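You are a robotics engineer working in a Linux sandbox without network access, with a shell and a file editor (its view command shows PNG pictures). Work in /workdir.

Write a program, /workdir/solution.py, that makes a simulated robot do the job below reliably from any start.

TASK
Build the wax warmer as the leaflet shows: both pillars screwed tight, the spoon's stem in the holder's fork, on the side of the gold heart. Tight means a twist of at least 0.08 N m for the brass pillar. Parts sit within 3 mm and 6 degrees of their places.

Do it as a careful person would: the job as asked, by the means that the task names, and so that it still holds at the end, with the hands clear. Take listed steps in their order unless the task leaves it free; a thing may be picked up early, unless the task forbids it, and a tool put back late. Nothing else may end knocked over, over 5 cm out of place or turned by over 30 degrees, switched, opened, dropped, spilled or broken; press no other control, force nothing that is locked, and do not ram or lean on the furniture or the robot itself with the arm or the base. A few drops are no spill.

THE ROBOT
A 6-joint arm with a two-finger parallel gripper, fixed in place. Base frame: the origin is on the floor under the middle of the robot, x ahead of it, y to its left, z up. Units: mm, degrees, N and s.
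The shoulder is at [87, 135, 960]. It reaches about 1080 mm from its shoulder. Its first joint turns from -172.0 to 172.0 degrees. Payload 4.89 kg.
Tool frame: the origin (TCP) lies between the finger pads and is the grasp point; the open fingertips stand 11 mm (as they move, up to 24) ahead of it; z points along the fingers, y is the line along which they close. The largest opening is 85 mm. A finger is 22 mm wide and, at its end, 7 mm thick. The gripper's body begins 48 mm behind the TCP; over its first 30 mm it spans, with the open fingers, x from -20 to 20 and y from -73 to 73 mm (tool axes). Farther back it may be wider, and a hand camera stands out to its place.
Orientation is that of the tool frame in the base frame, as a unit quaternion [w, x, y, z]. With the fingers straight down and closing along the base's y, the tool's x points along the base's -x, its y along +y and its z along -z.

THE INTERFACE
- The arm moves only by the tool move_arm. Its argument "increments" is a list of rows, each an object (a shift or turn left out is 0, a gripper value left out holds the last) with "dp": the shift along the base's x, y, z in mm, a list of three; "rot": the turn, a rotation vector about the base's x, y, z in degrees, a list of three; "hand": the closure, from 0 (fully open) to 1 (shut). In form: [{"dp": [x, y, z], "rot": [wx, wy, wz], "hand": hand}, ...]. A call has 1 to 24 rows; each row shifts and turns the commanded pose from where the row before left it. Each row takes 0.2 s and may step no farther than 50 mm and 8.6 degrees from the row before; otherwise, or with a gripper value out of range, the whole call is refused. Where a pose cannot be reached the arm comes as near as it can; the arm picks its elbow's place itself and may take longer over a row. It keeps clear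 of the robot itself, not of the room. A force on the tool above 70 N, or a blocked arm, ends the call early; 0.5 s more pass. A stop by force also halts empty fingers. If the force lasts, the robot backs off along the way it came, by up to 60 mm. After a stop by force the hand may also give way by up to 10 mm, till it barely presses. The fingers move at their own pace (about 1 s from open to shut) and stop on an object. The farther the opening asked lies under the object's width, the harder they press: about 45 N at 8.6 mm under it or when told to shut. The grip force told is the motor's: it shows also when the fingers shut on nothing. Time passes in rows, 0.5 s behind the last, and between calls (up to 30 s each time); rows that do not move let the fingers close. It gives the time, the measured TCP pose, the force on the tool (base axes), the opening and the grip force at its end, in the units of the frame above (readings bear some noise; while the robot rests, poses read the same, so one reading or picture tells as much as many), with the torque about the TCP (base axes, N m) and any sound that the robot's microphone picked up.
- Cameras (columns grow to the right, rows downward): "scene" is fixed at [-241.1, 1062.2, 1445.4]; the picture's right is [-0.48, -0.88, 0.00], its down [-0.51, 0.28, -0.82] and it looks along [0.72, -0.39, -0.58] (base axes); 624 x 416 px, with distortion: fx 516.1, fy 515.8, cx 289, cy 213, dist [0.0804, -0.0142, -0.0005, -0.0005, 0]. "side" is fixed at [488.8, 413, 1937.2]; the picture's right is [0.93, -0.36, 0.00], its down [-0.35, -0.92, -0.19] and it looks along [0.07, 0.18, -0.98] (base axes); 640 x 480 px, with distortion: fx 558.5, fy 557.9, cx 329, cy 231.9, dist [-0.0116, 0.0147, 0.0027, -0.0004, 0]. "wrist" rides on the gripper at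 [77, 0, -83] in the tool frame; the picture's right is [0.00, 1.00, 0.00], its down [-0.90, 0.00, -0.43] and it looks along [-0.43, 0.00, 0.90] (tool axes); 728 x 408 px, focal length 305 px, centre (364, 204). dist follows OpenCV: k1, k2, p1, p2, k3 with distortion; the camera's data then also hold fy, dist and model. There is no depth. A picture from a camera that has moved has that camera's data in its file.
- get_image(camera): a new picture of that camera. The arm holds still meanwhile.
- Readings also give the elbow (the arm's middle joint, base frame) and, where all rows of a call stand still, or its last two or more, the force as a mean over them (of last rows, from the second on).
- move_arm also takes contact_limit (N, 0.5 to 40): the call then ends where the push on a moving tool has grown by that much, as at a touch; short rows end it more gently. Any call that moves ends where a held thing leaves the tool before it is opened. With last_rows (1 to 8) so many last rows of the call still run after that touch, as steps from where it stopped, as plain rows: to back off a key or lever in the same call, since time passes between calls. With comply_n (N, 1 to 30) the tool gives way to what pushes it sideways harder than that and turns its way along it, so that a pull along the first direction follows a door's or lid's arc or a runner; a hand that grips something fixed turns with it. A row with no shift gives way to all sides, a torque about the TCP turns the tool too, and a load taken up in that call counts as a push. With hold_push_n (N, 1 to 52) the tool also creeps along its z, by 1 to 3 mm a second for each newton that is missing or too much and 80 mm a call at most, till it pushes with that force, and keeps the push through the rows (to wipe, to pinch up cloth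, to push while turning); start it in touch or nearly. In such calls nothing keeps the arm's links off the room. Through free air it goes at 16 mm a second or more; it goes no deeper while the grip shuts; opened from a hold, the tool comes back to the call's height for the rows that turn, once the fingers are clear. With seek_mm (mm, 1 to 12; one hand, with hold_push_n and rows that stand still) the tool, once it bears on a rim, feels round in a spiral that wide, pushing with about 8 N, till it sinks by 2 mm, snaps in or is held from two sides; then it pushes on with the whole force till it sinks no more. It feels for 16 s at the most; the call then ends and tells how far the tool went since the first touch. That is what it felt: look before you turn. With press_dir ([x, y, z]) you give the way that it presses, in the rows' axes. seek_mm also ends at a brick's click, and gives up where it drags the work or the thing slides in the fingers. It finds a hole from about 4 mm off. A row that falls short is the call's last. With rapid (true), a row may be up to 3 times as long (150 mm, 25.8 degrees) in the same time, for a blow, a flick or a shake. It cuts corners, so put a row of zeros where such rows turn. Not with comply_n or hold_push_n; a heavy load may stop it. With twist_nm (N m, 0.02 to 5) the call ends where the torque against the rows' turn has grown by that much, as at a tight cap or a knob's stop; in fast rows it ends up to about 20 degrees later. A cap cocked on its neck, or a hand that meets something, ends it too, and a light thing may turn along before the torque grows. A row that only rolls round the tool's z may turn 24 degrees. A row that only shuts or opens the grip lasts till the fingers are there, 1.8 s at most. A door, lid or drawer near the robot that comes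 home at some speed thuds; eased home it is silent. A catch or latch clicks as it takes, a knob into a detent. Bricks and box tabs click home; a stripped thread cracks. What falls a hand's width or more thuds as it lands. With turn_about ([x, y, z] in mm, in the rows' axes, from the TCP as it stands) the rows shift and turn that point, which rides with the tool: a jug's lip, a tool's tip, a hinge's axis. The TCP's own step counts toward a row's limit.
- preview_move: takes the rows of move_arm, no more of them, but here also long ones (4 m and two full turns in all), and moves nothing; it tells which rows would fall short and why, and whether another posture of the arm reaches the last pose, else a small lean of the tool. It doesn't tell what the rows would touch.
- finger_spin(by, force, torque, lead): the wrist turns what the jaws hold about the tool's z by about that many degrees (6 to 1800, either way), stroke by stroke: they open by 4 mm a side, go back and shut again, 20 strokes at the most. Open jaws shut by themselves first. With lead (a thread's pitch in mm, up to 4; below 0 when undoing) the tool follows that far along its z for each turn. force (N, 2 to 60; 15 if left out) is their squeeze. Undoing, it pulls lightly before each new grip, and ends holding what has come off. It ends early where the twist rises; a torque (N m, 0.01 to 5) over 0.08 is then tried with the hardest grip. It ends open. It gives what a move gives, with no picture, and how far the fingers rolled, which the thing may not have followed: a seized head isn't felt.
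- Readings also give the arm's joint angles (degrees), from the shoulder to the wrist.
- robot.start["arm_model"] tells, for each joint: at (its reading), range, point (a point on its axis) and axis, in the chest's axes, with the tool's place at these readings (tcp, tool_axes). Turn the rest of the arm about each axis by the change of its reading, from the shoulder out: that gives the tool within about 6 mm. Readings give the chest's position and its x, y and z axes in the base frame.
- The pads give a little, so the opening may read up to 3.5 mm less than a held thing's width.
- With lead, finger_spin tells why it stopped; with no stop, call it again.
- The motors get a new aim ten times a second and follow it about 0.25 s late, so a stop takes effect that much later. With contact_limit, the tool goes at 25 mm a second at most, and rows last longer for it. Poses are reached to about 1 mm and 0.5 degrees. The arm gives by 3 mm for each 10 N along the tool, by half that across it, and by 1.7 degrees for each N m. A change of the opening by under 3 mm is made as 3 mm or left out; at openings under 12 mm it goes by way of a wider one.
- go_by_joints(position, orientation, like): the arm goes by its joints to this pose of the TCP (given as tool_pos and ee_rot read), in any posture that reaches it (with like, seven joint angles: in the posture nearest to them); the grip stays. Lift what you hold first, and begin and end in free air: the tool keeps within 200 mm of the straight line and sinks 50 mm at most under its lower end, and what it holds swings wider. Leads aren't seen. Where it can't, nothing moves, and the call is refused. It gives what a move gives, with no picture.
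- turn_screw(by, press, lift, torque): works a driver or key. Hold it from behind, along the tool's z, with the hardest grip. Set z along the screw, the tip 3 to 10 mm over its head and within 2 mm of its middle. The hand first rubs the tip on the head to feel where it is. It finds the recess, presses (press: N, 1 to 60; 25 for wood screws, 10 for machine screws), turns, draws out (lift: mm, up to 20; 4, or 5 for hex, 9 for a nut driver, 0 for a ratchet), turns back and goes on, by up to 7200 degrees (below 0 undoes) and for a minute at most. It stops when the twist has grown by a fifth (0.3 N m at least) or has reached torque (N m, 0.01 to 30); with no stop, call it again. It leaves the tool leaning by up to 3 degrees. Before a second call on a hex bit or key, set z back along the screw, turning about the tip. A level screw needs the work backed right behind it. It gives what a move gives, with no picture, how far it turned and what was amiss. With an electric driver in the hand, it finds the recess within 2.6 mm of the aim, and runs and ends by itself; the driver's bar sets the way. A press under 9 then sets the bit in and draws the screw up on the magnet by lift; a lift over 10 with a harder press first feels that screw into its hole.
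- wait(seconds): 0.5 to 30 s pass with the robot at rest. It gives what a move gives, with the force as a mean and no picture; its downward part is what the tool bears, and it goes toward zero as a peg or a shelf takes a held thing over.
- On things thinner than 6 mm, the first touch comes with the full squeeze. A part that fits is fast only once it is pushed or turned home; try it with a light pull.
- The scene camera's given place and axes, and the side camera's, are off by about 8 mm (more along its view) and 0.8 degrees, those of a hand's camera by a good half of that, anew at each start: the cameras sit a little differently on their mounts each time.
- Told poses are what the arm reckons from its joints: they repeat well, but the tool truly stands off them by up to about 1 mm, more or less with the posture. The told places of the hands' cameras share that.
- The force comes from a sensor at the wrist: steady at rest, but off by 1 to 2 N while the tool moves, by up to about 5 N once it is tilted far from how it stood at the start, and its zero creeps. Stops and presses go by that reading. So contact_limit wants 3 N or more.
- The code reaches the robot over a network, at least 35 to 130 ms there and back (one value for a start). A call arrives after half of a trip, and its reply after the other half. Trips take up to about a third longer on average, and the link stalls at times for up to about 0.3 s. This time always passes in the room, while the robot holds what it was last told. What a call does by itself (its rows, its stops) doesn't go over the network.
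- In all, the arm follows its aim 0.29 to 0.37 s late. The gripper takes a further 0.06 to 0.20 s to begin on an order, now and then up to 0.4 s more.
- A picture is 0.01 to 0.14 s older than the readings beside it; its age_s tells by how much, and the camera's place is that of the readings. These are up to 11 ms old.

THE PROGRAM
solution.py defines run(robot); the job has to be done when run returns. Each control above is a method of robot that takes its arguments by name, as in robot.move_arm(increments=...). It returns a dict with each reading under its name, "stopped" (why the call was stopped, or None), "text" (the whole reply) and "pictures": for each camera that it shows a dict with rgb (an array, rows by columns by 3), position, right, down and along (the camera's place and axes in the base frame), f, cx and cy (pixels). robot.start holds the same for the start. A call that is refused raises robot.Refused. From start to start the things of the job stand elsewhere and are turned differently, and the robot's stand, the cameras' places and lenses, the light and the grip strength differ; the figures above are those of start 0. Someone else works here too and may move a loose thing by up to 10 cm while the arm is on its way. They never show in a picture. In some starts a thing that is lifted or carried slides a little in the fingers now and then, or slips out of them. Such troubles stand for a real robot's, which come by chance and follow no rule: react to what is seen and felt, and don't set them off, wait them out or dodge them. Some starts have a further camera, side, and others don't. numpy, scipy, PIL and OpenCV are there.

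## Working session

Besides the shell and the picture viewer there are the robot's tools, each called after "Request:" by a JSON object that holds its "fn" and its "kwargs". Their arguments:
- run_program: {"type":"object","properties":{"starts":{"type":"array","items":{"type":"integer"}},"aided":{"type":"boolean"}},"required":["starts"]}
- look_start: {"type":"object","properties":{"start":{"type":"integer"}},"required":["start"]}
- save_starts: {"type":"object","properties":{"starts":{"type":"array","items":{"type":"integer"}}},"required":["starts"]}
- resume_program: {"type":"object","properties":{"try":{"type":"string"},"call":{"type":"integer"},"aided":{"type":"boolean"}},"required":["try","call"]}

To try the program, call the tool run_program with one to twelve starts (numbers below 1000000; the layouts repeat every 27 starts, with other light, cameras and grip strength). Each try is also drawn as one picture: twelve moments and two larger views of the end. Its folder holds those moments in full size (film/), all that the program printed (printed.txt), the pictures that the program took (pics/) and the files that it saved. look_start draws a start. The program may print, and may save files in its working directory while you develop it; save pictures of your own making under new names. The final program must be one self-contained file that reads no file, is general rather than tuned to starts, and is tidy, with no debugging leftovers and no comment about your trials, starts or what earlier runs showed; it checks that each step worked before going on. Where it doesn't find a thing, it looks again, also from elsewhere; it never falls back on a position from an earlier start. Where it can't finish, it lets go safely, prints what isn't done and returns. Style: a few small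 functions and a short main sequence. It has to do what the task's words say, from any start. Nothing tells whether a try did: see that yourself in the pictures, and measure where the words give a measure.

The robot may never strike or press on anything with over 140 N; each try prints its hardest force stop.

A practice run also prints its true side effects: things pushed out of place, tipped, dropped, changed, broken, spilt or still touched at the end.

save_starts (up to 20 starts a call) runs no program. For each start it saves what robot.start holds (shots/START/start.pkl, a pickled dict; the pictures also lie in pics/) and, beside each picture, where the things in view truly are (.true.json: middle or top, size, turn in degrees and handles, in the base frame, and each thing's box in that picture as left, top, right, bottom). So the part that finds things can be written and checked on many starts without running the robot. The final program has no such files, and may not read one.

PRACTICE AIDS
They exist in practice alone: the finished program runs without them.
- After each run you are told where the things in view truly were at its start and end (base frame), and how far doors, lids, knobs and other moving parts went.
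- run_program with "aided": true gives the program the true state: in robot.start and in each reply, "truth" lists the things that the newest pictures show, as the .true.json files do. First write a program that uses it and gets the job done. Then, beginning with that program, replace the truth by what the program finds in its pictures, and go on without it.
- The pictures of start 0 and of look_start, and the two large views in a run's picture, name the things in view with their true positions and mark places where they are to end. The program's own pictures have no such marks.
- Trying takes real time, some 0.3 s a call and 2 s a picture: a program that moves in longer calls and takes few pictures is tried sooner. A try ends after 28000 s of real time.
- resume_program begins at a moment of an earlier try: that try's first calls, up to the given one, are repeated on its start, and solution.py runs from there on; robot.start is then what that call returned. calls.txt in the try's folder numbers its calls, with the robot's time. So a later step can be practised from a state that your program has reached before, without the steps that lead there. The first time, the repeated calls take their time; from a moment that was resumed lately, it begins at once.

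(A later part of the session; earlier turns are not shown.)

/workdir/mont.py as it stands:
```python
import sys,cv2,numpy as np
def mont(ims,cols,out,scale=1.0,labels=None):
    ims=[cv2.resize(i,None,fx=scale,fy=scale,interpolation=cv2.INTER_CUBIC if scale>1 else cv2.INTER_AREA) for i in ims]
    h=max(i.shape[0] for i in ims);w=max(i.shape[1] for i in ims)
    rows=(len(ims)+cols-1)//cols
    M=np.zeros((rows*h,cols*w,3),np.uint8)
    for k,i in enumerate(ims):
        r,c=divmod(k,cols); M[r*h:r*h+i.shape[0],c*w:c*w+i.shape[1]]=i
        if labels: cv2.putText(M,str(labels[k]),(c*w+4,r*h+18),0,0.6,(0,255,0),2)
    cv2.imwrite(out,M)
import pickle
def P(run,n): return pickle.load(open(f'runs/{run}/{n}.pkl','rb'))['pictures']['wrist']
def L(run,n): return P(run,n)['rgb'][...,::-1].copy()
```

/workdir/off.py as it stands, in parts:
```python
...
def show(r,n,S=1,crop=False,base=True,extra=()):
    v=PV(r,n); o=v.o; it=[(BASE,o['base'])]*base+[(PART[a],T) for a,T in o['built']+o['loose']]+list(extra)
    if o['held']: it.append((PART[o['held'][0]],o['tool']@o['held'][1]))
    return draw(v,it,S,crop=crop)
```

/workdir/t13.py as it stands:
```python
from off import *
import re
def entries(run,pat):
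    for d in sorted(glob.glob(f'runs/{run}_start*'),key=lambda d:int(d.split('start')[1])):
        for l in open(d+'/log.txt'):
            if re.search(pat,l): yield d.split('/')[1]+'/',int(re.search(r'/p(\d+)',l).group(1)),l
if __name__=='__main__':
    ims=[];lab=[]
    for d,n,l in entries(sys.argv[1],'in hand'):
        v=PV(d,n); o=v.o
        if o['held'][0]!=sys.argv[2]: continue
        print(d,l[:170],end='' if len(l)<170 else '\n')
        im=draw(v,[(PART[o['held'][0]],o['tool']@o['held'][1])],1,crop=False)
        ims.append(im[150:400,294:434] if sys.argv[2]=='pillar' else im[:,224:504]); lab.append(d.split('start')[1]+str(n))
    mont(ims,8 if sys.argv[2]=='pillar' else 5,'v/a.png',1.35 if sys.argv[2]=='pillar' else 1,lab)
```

```bash
cd /workdir && cat t14.py; python3 -c "
from off import *
ims=[show('019_start0',n) for n in (1,2,3,4)]
mont(ims,2,'v/a.png',1)
"
```

```text
from t13 import *
TRUEMID={'holder':[0,-2,6],'spoon':[0,-44,-4],'pillar':[0,0,32.5],'tea light':[0,0,7.75],'base':[0,0,-3]}
def tru(o,part,T):
    c=[t for t in o['truth'] if t['name'].endswith(part.name)]
    return min(c,key=lambda t:norm(spot(T,TRUEMID[part.name])-t['centre'])) if c else None
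def vec(s): return np.array(s.split(),float)
def cases(run,name):
    for d,n,l in entries(run,'inspect '+name):
        m=re.search(name+r' ([\d.]+) .* d\[(.*?)\] r\[(.*?)\]',l)
        if float(m.group(1))<.55: continue
        vs=[PV(d,n-1),PV(d,n)]; B=vs[1].o['base']; T=B@pose(vec(m.group(2)),vec(m.group(3)))
        yield d,n,vs,T,B
def stats(name,variants,runs=('019',),verbose=False):
    C=[c for r in runs for c in cases(r,name)]
    for label,part in variants.items():
        A=[]
        for d,n,vs,T0,B in C:
            T,q=fit(vs,part,T0,reaches=(6,4,3,2,2,2)); t=tru(vs[1].o,part,T)
            if t is None: continue
            e=B[:3,:3].T@(spot(T,TRUEMID[name])-t['centre']); built=norm(spot(inv(B)@T)[:2])<53 and abs(spot(inv(B)@T)[1])<4
            A.append([built,*e,angle(T[:3,2],Z)-t['tilt'],q])
            if verbose: print(d,n,np.array(A[-1]))
        A=np.array(A)
        print(f'{label:14s}',*[f"| {'built' if b else 'loose'} n{(A[:,0]==b).sum()} mean {A[A[:,0]==b,1:].mean(0)} sd {A[A[:,0]==b,1:].std(0)}" for b in (0,1)],flush=True)
def holder(lo,hi,prong=True):
    h=(lo,hi)
    return Part('holder',[("brass", tube(17.7, 24, h) + paired(tube(4.5, 11.5, h, 50, 12) + box((22, 42), (-7, 7), h))
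                + box((-6.3, 6.3), (-46.5, -22), h)
                + moved(pose([0, -43.7, 0]), paired(box((3, 6.3), (-2.8, 2.8), (lo, 12))))*prong
                + prism([(-5, 22), (5, 22), (-8.8, 32), (8.8, 32), (-5.6, 40.7), (5.6, 40.7), (0, 46.4)], *h))])
if __name__=='__main__':
    def job(k):
        if k==0: stats('holder',{'0-5':holder(0,5),'2.5-5':holder(2.5,5),'4.9-5':holder(4.9,5),'4.9-5 noprong':holder(4.9,5,False)})
        if k==1:
            stats('pillar',{'now':PILLAR}); stats('spoon',{'now':SPOON}); stats('tea light',{f'r{r} z{z}':Part('tea light',[('pale',[circle(r,z,count=36)])]) for r,z in ((19,15.5),(19.2,15.5),(19,16))})
    pmap(job,[0,1])
```

View /workdir/runs/019_start0/film.png

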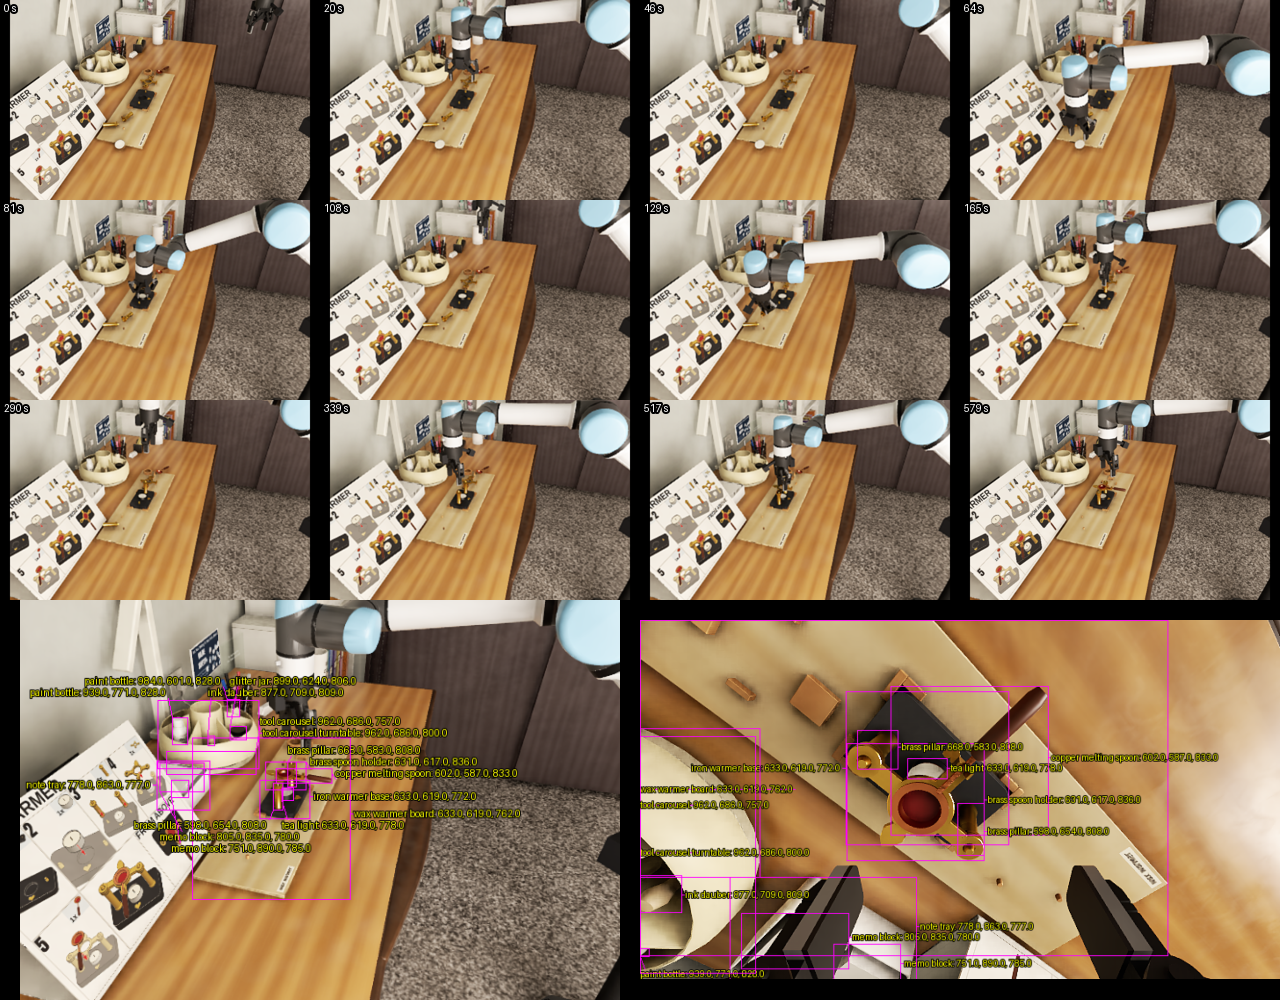

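```bash
cd /workdir && for s in 3 8 10; do echo "== $s"; grep -v "survey\|base now" runs/019_start$s/log.txt | cut -c1-200 | grep -B3 -A3 '!!\|halt\|pressed\|sought\|SOUND' | head -60; done
```

```text
== 3
[95/p19]   gripped force: [-0.1, -0.1, 1.1] | opening: 37.5 | finger_force: 6.0
[101/p20]   in hand 0.44 d[-0.3  0.6  0.5] r[-0.5 -0.2 -0. ] prior e[-1.3 -0.6  0.6] tilt 0/5 fit e[-1.4  0.2  1.1] tilt 1/5
[105/p20]   lowered d[-0.2 -0.2  3.5] r[-0.1  0.2 -0.2] force: [-0.1, 0.1, 0.9] | opening: 37.5 | finger_force: 6.2 | stopped in row 9: CONTACT
[106/p20]   pressed d[-0.5  0.6  1.9] r[ 0.1  0.1 -0.2] force: [-1.7, -1.5, 6.6] | opening: 38.0 | finger_force: 7.0
[117/p22]   inspect tea light 0.90 e[0.3 0.9 1.9] tilt 11/9 d[-1.2  2.4 -1. ] r[10.7  0.7 32.7]
[117/p22]   plan [29.24]  tilt 10.60 0.00 open 49 grasp [ 0.    0.   29.63] tool x [ 1.  0. -0.]
[121/p23]   last look 0.82 d[ 0.1 -0.3 -0. ] r[ 0. -0. -0.]
--
[165/p31]   plan [20.23]  tilt 16.95 70.00 open 26 grasp [-17.98   4.48  27.74] tool x [ 0.33 -0.08  0.94]
[169/p32]   last look 0.80 d[-0.3 -0.3 -0.3] r[ 0.1 -0.  -0. ]
[172/p32]   gripped force: [0.0, 0.4, 1.4] | opening: 16.5 | finger_force: 27.9
[176/p32]    halt force: [0.2, -0.4, 1.5] | opening: 0.0 | finger_force: 22.4 | stopped in row 7: the held thing left the tool; the commanded pose is now the measured one
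[176/p32] !! The pillar: stopped in row 7: the held thing left the tool; the commanded pose is now the measured one.
[179/p32] pillar
[199/p37]   inspect pillar 0.86 e[-0.2  1.8  1.8] tilt 86/86 d[-112.9   15.    -7.8] r[ 67.9  55.7 -38.2]
[199/p37]   plan [20.69]  tilt 25.90 60.00 open 26 grasp [-16.95   2.08  30.86] tool x [ 0.5  -0.06  0.87]
--
[281/p50]   in hand 0.15 d[-0.3 -0.1  0. ] r[0.  0.4 0. ] prior e[-4.3  0.4 -1.7] tilt 0/1 fit e[-4.4  0.3 -1.7] tilt 0/1
[285/p50]   lowered d[0.1 0.4 1.8] r[-0.1 -0.1  0.1] force: [1.1, 0.4, 1.0] | opening: 15.5 | finger_force: 27.5 | stopped in row 11: CONTACT
[298/p52]   inspect pillar 0.33 e[-23.  -11.3   1.5] tilt 10/92 d[-50.1   7.6 -23.7] r[  -4.1  -12.3 -136.8]
[298/p52] !! The pillar: it is not where it was put.
[301/p52] pillar
[321/p57]   inspect pillar 0.95 e[-0.1  1.3  2.4] tilt 93/92 d[-55.6   8.5  11.1] r[-51.5  83.8  54. ]
[321/p57]   plan [19.65]  tilt 23.51 70.00 open 26 grasp [-18.39  -2.26  40.74] tool x [0.34 0.04 0.94]
--
[328/p58]   gripped force: [0.4, -0.4, 1.2] | opening: 15.5 | finger_force: 28.2
[334/p59]   in hand 0.64 d[ 1.7 -0.1  1.2] r[-0.6 -0.2 -0. ] prior e[-2.9  0.3  0.1] tilt 0/1 fit e[-1.3  0.5  1.3] tilt 1/1
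[338/p59]   lowered d[-0.1  0.5  4.9] r[ 0.1 -0.1 -0.1] force: [1.4, -0.5, 1.0] | opening: 15.5 | finger_force: 27.7 | stopped in row 8: CONTACT
[339/p59]   pressed d[-0.3  0.4  4.9] r[ 0.2 -0.2  0. ] force: [1.6, -0.6, 5.2] | opening: 15.5 | finger_force: 27.2
[340/p59]   sought d[-1.8  0.1 -0.2] r[-0.3 -0.1 -0.6] force: [1.5, -0.2, 1.2] | opening: 15.5 | finger_force: 28.1 | the tool went since the first touch: [-1.5, -0.3, -5.0] | stopped in row 3: it san
[353/p61]   inspect pillar 0.88 e[-1.2  1.5  2.4] tilt 1/0 d[-51.5  -0.6   6.8] r[  -1.7    0.5 -131.3]
[359/p61]   spun d[-1.2 -0.5 -2.5] r[   0.3   -0.  -149.9] force: [0.5, -0.5, 0.6] | opening: 34.8 | finger_force: 0.1 | fingers rolled: 1050.0 | strokes: 7
[360/p61]   spun d[-1.2 -0.6 -3.3] r[ -0.2  -0.3 -26.4] force: [0.3, -0.5, 0.4] | opening: 34.8 | finger_force: 0.1 | fingers rolled: 385.0 | strokes: 5 | stopped: the twist at the wrist rose to the t
--
[390/p68]   plan [26.95]  tilt 1.13 0.00 open 59 grasp [-0.    0.   21.67] tool x [ 0.71  0.71 -0.  ]
[394/p69]   last look 0.80 d[ 0.3  0.2 -0.3] r[-0.   0.2  0.2]
[397/p69]   gripped force: [0.2, -0.7, 0.8] | opening: 0.0 | finger_force: 21.6
[397/p69] !! The holder: the fingers did not close on it as they should.
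[400/p69] holder
[420/p74]   inspect holder 0.74 e[2.7 2.  1.4] tilt 6/8 d[109.7  60.3 -10.8] r[ -5.6  -2.4 -27.2]
[420/p74]   plan [26.89]  tilt 6.05 0.00 open 59 grasp [-0.    0.   21.67] tool x [ 0.71  0.71 -0.  ]
[424/p75]   last look 0.81 d[ 0.2 -0.1 -0. ] r[-0.2  0.1 -0. ]
[427/p75]   gripped force: [0.1, -0.8, 1.1] | opening: 47.2 | finger_force: 27.3
[431/p75]    halt force: [0.3, -0.9, 0.8] | opening: 0.0 | finger_force: 12.7 | stopped in row 5: the held thing left the tool; the commanded pose is now the measured one
[431/p75] !! The holder: stopped in row 5: the held thing left the tool; the commanded pose is now the measured one.
[434/p75] holder
[454/p80]   inspect holder 0.78 e[2.5 2.2 2. ] tilt 13/15 d[80.9 59.2 -4. ] r[-11.5   6.  -19.8]
[454/p80]   plan [29.4]  tilt 6.83 8.00 open 59 grasp [-1.49 -1.49 17.53] tool x [0.7  0.7  0.14]
== 8
[104/p23]   inspect pillar 0.91 e[0.4 0.2 3.3] tilt 87/87 d[-135.7  -49.4   -5.1] r[ 9.3 89.2 39.9]
[104/p23]   plan [24.33]  tilt 37.40 50.00 open 26 grasp [-13.85   1.7   38.71] tool x [ 0.64 -0.08  0.77]
[108/p24]   last look 0.29 d[0.2 0.2 0.1] r[ 0.1  0.  -0. ]
[108/p24] !! The pillar: it has moved.
[111/p24] pillar
[131/p29]   inspect pillar 0.91 e[0.3 0.2 3.8] tilt 87/87 d[-135.7  -49.4   -5.1] r[ 9.7 88.5 40.6]
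[131/p29]   plan [24.69]  tilt 26.64 60.00 open 26 grasp [-14.37   1.76  35.36] tool x [ 0.5  -0.06  0.87]
--
[138/p30]   gripped force: [1.7, -0.4, 1.8] | opening: 15.6 | finger_force: 42.3
[144/p31]   in hand 0.57 d[ 0.6 -0.3  0.8] r[-0.3  1.1  0. ] prior e[-3.4  0.2  2.1] tilt 0/0 fit e[-2.2  0.1  2.9] tilt 1/0
[148/p31]   lowered d[ 0.4 -0.3  6.1] r[-0.1  0.   0.2] force: [-0.3, 1.0, -1.7] | opening: 15.6 | finger_force: 41.8 | stopped in row 6: CONTACT
[149/p31]   pressed d[ 0.2 -0.3  6. ] r[ 0.  -0.4  0. ] force: [-0.1, 0.7, 6.0] | opening: 15.6 | finger_force: 41.9
[150/p31]   sought d[-2.4  0.5  1.2] r[-0.4 -0.  -0.4] force: [-0.1, 0.7, -1.4] | opening: 15.6 | finger_force: 42.2 | the tool went since the first touch: [-2.8, 1.0, -4.9] | stopped in row 3: it san
[163/p33]   inspect pillar 0.93 e[-0.4  0.1  2.4] tilt 0/0 d[49.6 -0.5  7. ] r[-0.2 -0.2 49. ]
[169/p33]   spun d[-0.5 -0.3 -3.7] r[   0.2    0.1 -160.4] force: [0.1, -0.4, 0.2] | opening: 34.3 | finger_force: 0.1 | fingers rolled: 1060.0 | strokes: 7
[170/p33]   spun d[-0.4 -0.3 -4.7] r[  0.5   0.6 -16.7] force: [0.4, -0.1, 0.2] | opening: 34.0 | finger_force: 0.0 | fingers rolled: 368.0 | strokes: 5 | stopped: the twist at the wrist rose to the t
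--
[324/p61]   gripped force: [0.9, -0.6, 0.8] | opening: 12.4 | finger_force: 42.3
[330/p62]   in hand 0.12 d[-0.9 -0.1  0. ] r[-0.   0.1  1.7] prior e[19.2 24.7 12.1] tilt 0/88 fit e[19.4 24.3 12.1] tilt 0/88
[334/p62]   lowered d[-0.3 -0.6  2.6] r[ 0.1  0.1 -0.2] force: [1.0, -1.2, 1.5] | opening: 11.6 | finger_force: 42.3 | stopped in row 18: CONTACT
[335/p62]   pressed d[-0.  -0.4  2.6] r[-0.1  0.2 -0.2] force: [0.5, -1.4, 7.3] | opening: 11.6 | finger_force: 41.6
[336/p62]   sought d[-0.2 -1.   1.7] r[ 0.8  0.1 -0.8] force: [0.4, 2.3, 8.1] | opening: 11.6 | finger_force: 41.7 | the tool went since the first touch: [0.0, -0.7, -0.5]
[347/p64]   inspect spoon 0.26 e[ 28.3  19.4 -29.6] tilt 17/88 d[-0.5 -0.6 55.1] r[16.8 -0.4 13.4]
[347/p64] !! The spoon: it is not where it was put.
[350/p64] spoon
[370/p69]   inspect spoon 0.69 e[0.5 0.  0.3] tilt 10/10 d[ 19.1 -60.   -1.1] r[  4.  -11.6 134.2]
[370/p69]   plan [19.74]  tilt 14.27 20.00 open 23 grasp [ -0.   -99.51  20.62] tool x [ 0.   -0.94 -0.34]
[374/p70]   last look 0.64 d[-0.   0.1 -0. ] r[-0.2 -0.  -0. ]
[377/p70]   gripped force: [1.6, -1.5, 1.2] | opening: 12.4 | finger_force: 42.2
[381/p70]    halt force: [1.3, -0.7, 1.2] | opening: 0.0 | finger_force: 33.9 | stopped in row 5: the held thing left the tool; the commanded pose is now the measured one
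[381/p70] !! The spoon: stopped in row 5: the held thing left the tool; the commanded pose is now the measured one.
[384/p70] spoon
[404/p75]   inspect spoon 0.87 e[ 0.8 -0.2  1. ] tilt 12/10 d[ 51.6 -29.9  15.5] r[  0.3  14.8 134.2]
[404/p75]   plan [29.07]  tilt 4.30 10.00 open 23 grasp [ -0.   -65.    16.99] tool x [-0.   -0.98  0.17]
== 10
[56/p14]   inspect tea light 0.98 e[ 1.3 -0.9  1. ] tilt 3/0 d[-239.   -53.5  -16. ] r[   1.3   -4.  -122.5]
[56/p14]   plan [29.41]  tilt 3.41 0.00 open 49 grasp [ 0.    0.   29.63] tool x [ 1.  0. -0.]
[60/p15]   last look 0.08 d[-0. -0.  0.] r[ 0.  0. -0.]
[60/p15] !! The tea light: it has moved.
[63/p15] tea light
[83/p20]   inspect tea light 0.97 e[ 1.  -1.   1.2] tilt 4/0 d[-156.3  -65.8  -15.8] r[   1.5   -5.1 -113. ]
[83/p20]   plan [29.39]  tilt 4.45 0.00 open 49 grasp [ 0.   -0.   29.63] tool x [ 0.26 -0.97 -0.  ]
--
[138/p30]   gripped force: [-0.5, 0.9, 0.8] | opening: 15.6 | finger_force: 30.7
[144/p31]   in hand 0.23 d[ 0.8 -0.1  1. ] r[0.6 1.1 0. ] prior e[-3.  -0.1  0.4] tilt 0/0 fit e[-1.5 -0.1  1.4] tilt 2/0
[148/p31]   lowered d[0.1 0.4 3.2] r[ 0.2 -0.2  0.2] force: [1.7, -0.6, -1.9] | opening: 15.6 | finger_force: 30.8 | stopped in row 10: CONTACT
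[149/p31]   pressed d[-0.1  0.4  3.2] r[ 0.3 -0.6  0.2] force: [1.9, -1.4, 5.1] | opening: 15.6 | finger_force: 30.6
[150/p31]   sought d[-4.5 -0.4 -1.9] r[ 0.4 -0.4  0.1] force: [1.9, -1.1, -1.5] | opening: 15.6 | finger_force: 30.6 | the tool went since the first touch: [-4.2, -0.7, -5.0] | stopped in row 3: it sa
[163/p33]   inspect pillar 0.91 e[ 1.1 -0.   2.7] tilt 0/0 d[49.7 -0.3  6.9] r[ 0.  -0.3 63.8]
[169/p33]   spun d[-1.   0.7 -3.8] r[  -0.1    0.1 -149.4] force: [-0.2, -0.5, 0.3] | opening: 34.5 | finger_force: 0.1 | fingers rolled: 1050.0 | strokes: 7
[170/p33]   spun d[-0.8  0.5 -5.1] r[ -0.1   0.6 -12.1] force: [-0.5, 0.1, -0.2] | opening: 34.5 | finger_force: 0.3 | fingers rolled: 390.0 | strokes: 6 | stopped: the twist at the wrist rose to the 
--
[226/p43]   plan [23.73]  tilt 26.04 60.00 open 26 grasp [-15.66   1.92  36.11] tool x [ 0.5  -0.06  0.87]
[230/p44]   last look 0.66 d[0.4 0.3 0.2] r[ 0.1 -0.  -0. ]
[233/p44]   gripped force: [-0.1, 0.5, -0.9] | opening: 15.6 | finger_force: 30.6
[237/p44]    halt force: [0.8, 0.0, -1.9] | opening: 0.0 | finger_force: 24.3 | stopped in row 6: the held thing left the tool; the commanded pose is now the measured one
[237/p44] !! The pillar: stopped in row 6: the held thing left the tool; the commanded pose is now the measured one.
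[240/p44] pillar
[260/p49]   inspect pillar 0.74 e[ 1.  -0.3  2.3] tilt 85/86 d[  0.3 -95.4 -16.9] r[ 77.1  42.4 -46.3]
[260/p49]   plan [23.82]  tilt 24.97 60.00 open 26 grasp [-15.66   1.92  36.11] tool x [ 0.5  -0.06  0.87]
```

```bash
cd /workdir && grep -h "plan \[" runs/019_start*/log.txt | cut -c1-150 | awk '{$1="";print}' | sort -t'[' -k2 -n | head -40; grep -h "lowered" runs/019_start*/log.txt | sed 's/.*lowered //; s/r\[.*opening://; s/|.*//' | sort -k5 | column -c 200 | head -40
```

```text
 plan [-inf 25.5] staged tilt 3.41 6.00 open 53 grasp [-0. 2.8 15.06] tool x [ 0. 0.98 -0.17]
 plan [-inf 31.5] staged tilt 6.63 2.51 open 26 grasp [-16.22 -4.04 27. ] tool x [ 0. 0. -1.]
 plan [12.41 19.75] staged tilt 22.52 17.73 open 33.80 grasp [-19.1 -4.76 60.16] tool x [0.33 0.08 0.94]
 plan [16.54] tilt 21.32 70.00 open 26 grasp [-19.94 0. 47.26] tool x [0.34 0. 0.94]
 plan [19.41] tilt 28.51 60.00 open 26 grasp [-16.95 2.08 49.86] tool x [ 0.5 -0.06 0.87]
 plan [19.65] tilt 23.51 70.00 open 26 grasp [-18.39 -2.26 40.74] tool x [0.34 0.04 0.94]
 plan [19.74] tilt 14.27 20.00 open 23 grasp [ -0. -99.51 20.62] tool x [ 0. -0.94 -0.34]
 plan [19.85] tilt 20.66 70.00 open 26 grasp [-18.39 -2.26 40.74] tool x [0.34 0.04 0.94]
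 plan [20.11] tilt 38.41 50.00 open 26 grasp [-14.99 1.84 52.67] tool x [ 0.64 -0.08 0.77]
 plan [20.23] tilt 16.95 70.00 open 26 grasp [-17.98 4.48 27.74] tool x [ 0.33 -0.08 0.94]
 plan [20.47] tilt 35.44 50.00 open 26 grasp [-14.99 1.84 52.67] tool x [ 0.64 -0.08 0.77]
 plan [20.69] tilt 25.90 60.00 open 26 grasp [-16.95 2.08 30.86] tool x [ 0.5 -0.06 0.87]
 plan [20.9] tilt 33.23 60.00 open 26 grasp [-16.95 -2.08 36.86] tool x [0.5 0.06 0.87]
 plan [21.34] tilt 24.53 60.00 open 26 grasp [-17.83 -4.44 37.61] tool x [0.49 0.12 0.87]
 plan [21.49] tilt 26.51 60.00 open 26 grasp [-16.95 2.08 43.86] tool x [ 0.5 -0.06 0.87]
 plan [22.37] tilt 28.66 50.00 open 26 grasp [-12.8 0. 31.74] tool x [0.64 0. 0.77]
 plan [22.45] tilt 27.56 60.00 open 26 grasp [-17.07 0. 36.86] tool x [0.5 0. 0.87]
 plan [22.49] tilt 27.05 60.00 open 26 grasp [-16.95 2.08 36.86] tool x [ 0.5 -0.06 0.87]
 plan [22.6] tilt 25.82 60.00 open 26 grasp [-16.57 4.13 36.86] tool x [ 0.49 -0.12 0.87]
 plan [22.89] tilt 22.02 60.00 open 26 grasp [-16.95 -2.08 36.86] tool x [-0.5 -0.06 -0.87]
 plan [22.9] tilt 21.86 60.00 open 26 grasp [-16.95 -2.08 36.86] tool x [-0.5 -0.06 -0.87]
 plan [23.4] tilt 29.70 60.00 open 26 grasp [-15.31 3.82 36.11] tool x [ 0.49 -0.12 0.87]
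 plan [23.73] tilt 26.01 60.00 open 26 grasp [-15.66 1.92 36.11] tool x [ 0.5 -0.06 0.87]
 plan [23.73] tilt 26.04 60.00 open 26 grasp [-15.66 1.92 36.11] tool x [ 0.5 -0.06 0.87]
 plan [23.75] tilt 25.78 60.00 open 26 grasp [-15.77 0. 36.11] tool x [0.5 0. 0.87]
 plan [23.77] tilt 25.52 60.00 open 26 grasp [-15.66 -1.92 36.11] tool x [0.5 0.06 0.87]
 plan [23.78] tilt 25.42 60.00 open 26 grasp [-15.77 0. 36.11] tool x [0.5 0. 0.87]
 plan [23.82] tilt 24.97 60.00 open 26 grasp [-15.66 1.92 36.11] tool x [ 0.5 -0.06 0.87]
 plan [23.83] tilt 24.77 60.00 open 26 grasp [-15.66 -1.92 36.11] tool x [0.5 0.06 0.87]
 plan [24.33] tilt 37.40 50.00 open 26 grasp [-13.85 1.7 38.71] tool x [ 0.64 -0.08 0.77]
 plan [24.43] tilt 29.48 60.00 open 26 grasp [-14.37 1.76 35.36] tool x [ 0.5 -0.06 0.87]
 plan [24.69] tilt 26.64 60.00 open 26 grasp [-14.37 1.76 35.36] tool x [ 0.5 -0.06 0.87]
 plan [24.85] tilt 24.72 60.00 open 26 grasp [-14.37 1.76 35.36] tool x [ 0.5 -0.06 0.87]
 plan [26.15] tilt 0.83 10.00 open 23 grasp [ -0. -64.19 21.61] tool x [ 0. 0.98 -0.17]
 plan [26.89] tilt 6.05 0.00 open 59 grasp [-0. 0. 21.67] tool x [ 0.71 0.71 -0. ]
 plan [26.95] tilt 0.45 0.00 open 59 grasp [-0. 0. 21.67] tool x [ 0.71 0.71 -0. ]
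 plan [26.95] tilt 1.13 0.00 open 59 grasp [-0. 0. 21.67] tool x [ 0.71 0.71 -0. ]
 plan [26.95] tilt 1.16 0.00 open 59 grasp [-0. 0. 21.67] tool x [ 0.71 0.71 -0. ]
 plan [27.08] tilt 7.49 15.00 open 49 grasp [-5.03 -1.35 30.95] tool x [-0.93 -0.25 -0.26]
 plan [27.15] tilt 4.00 15.00 open 49 grasp [-4.51 -2.61 30.95] tool x [-0.84 -0.48 -0.26]bash: column: command not found
```

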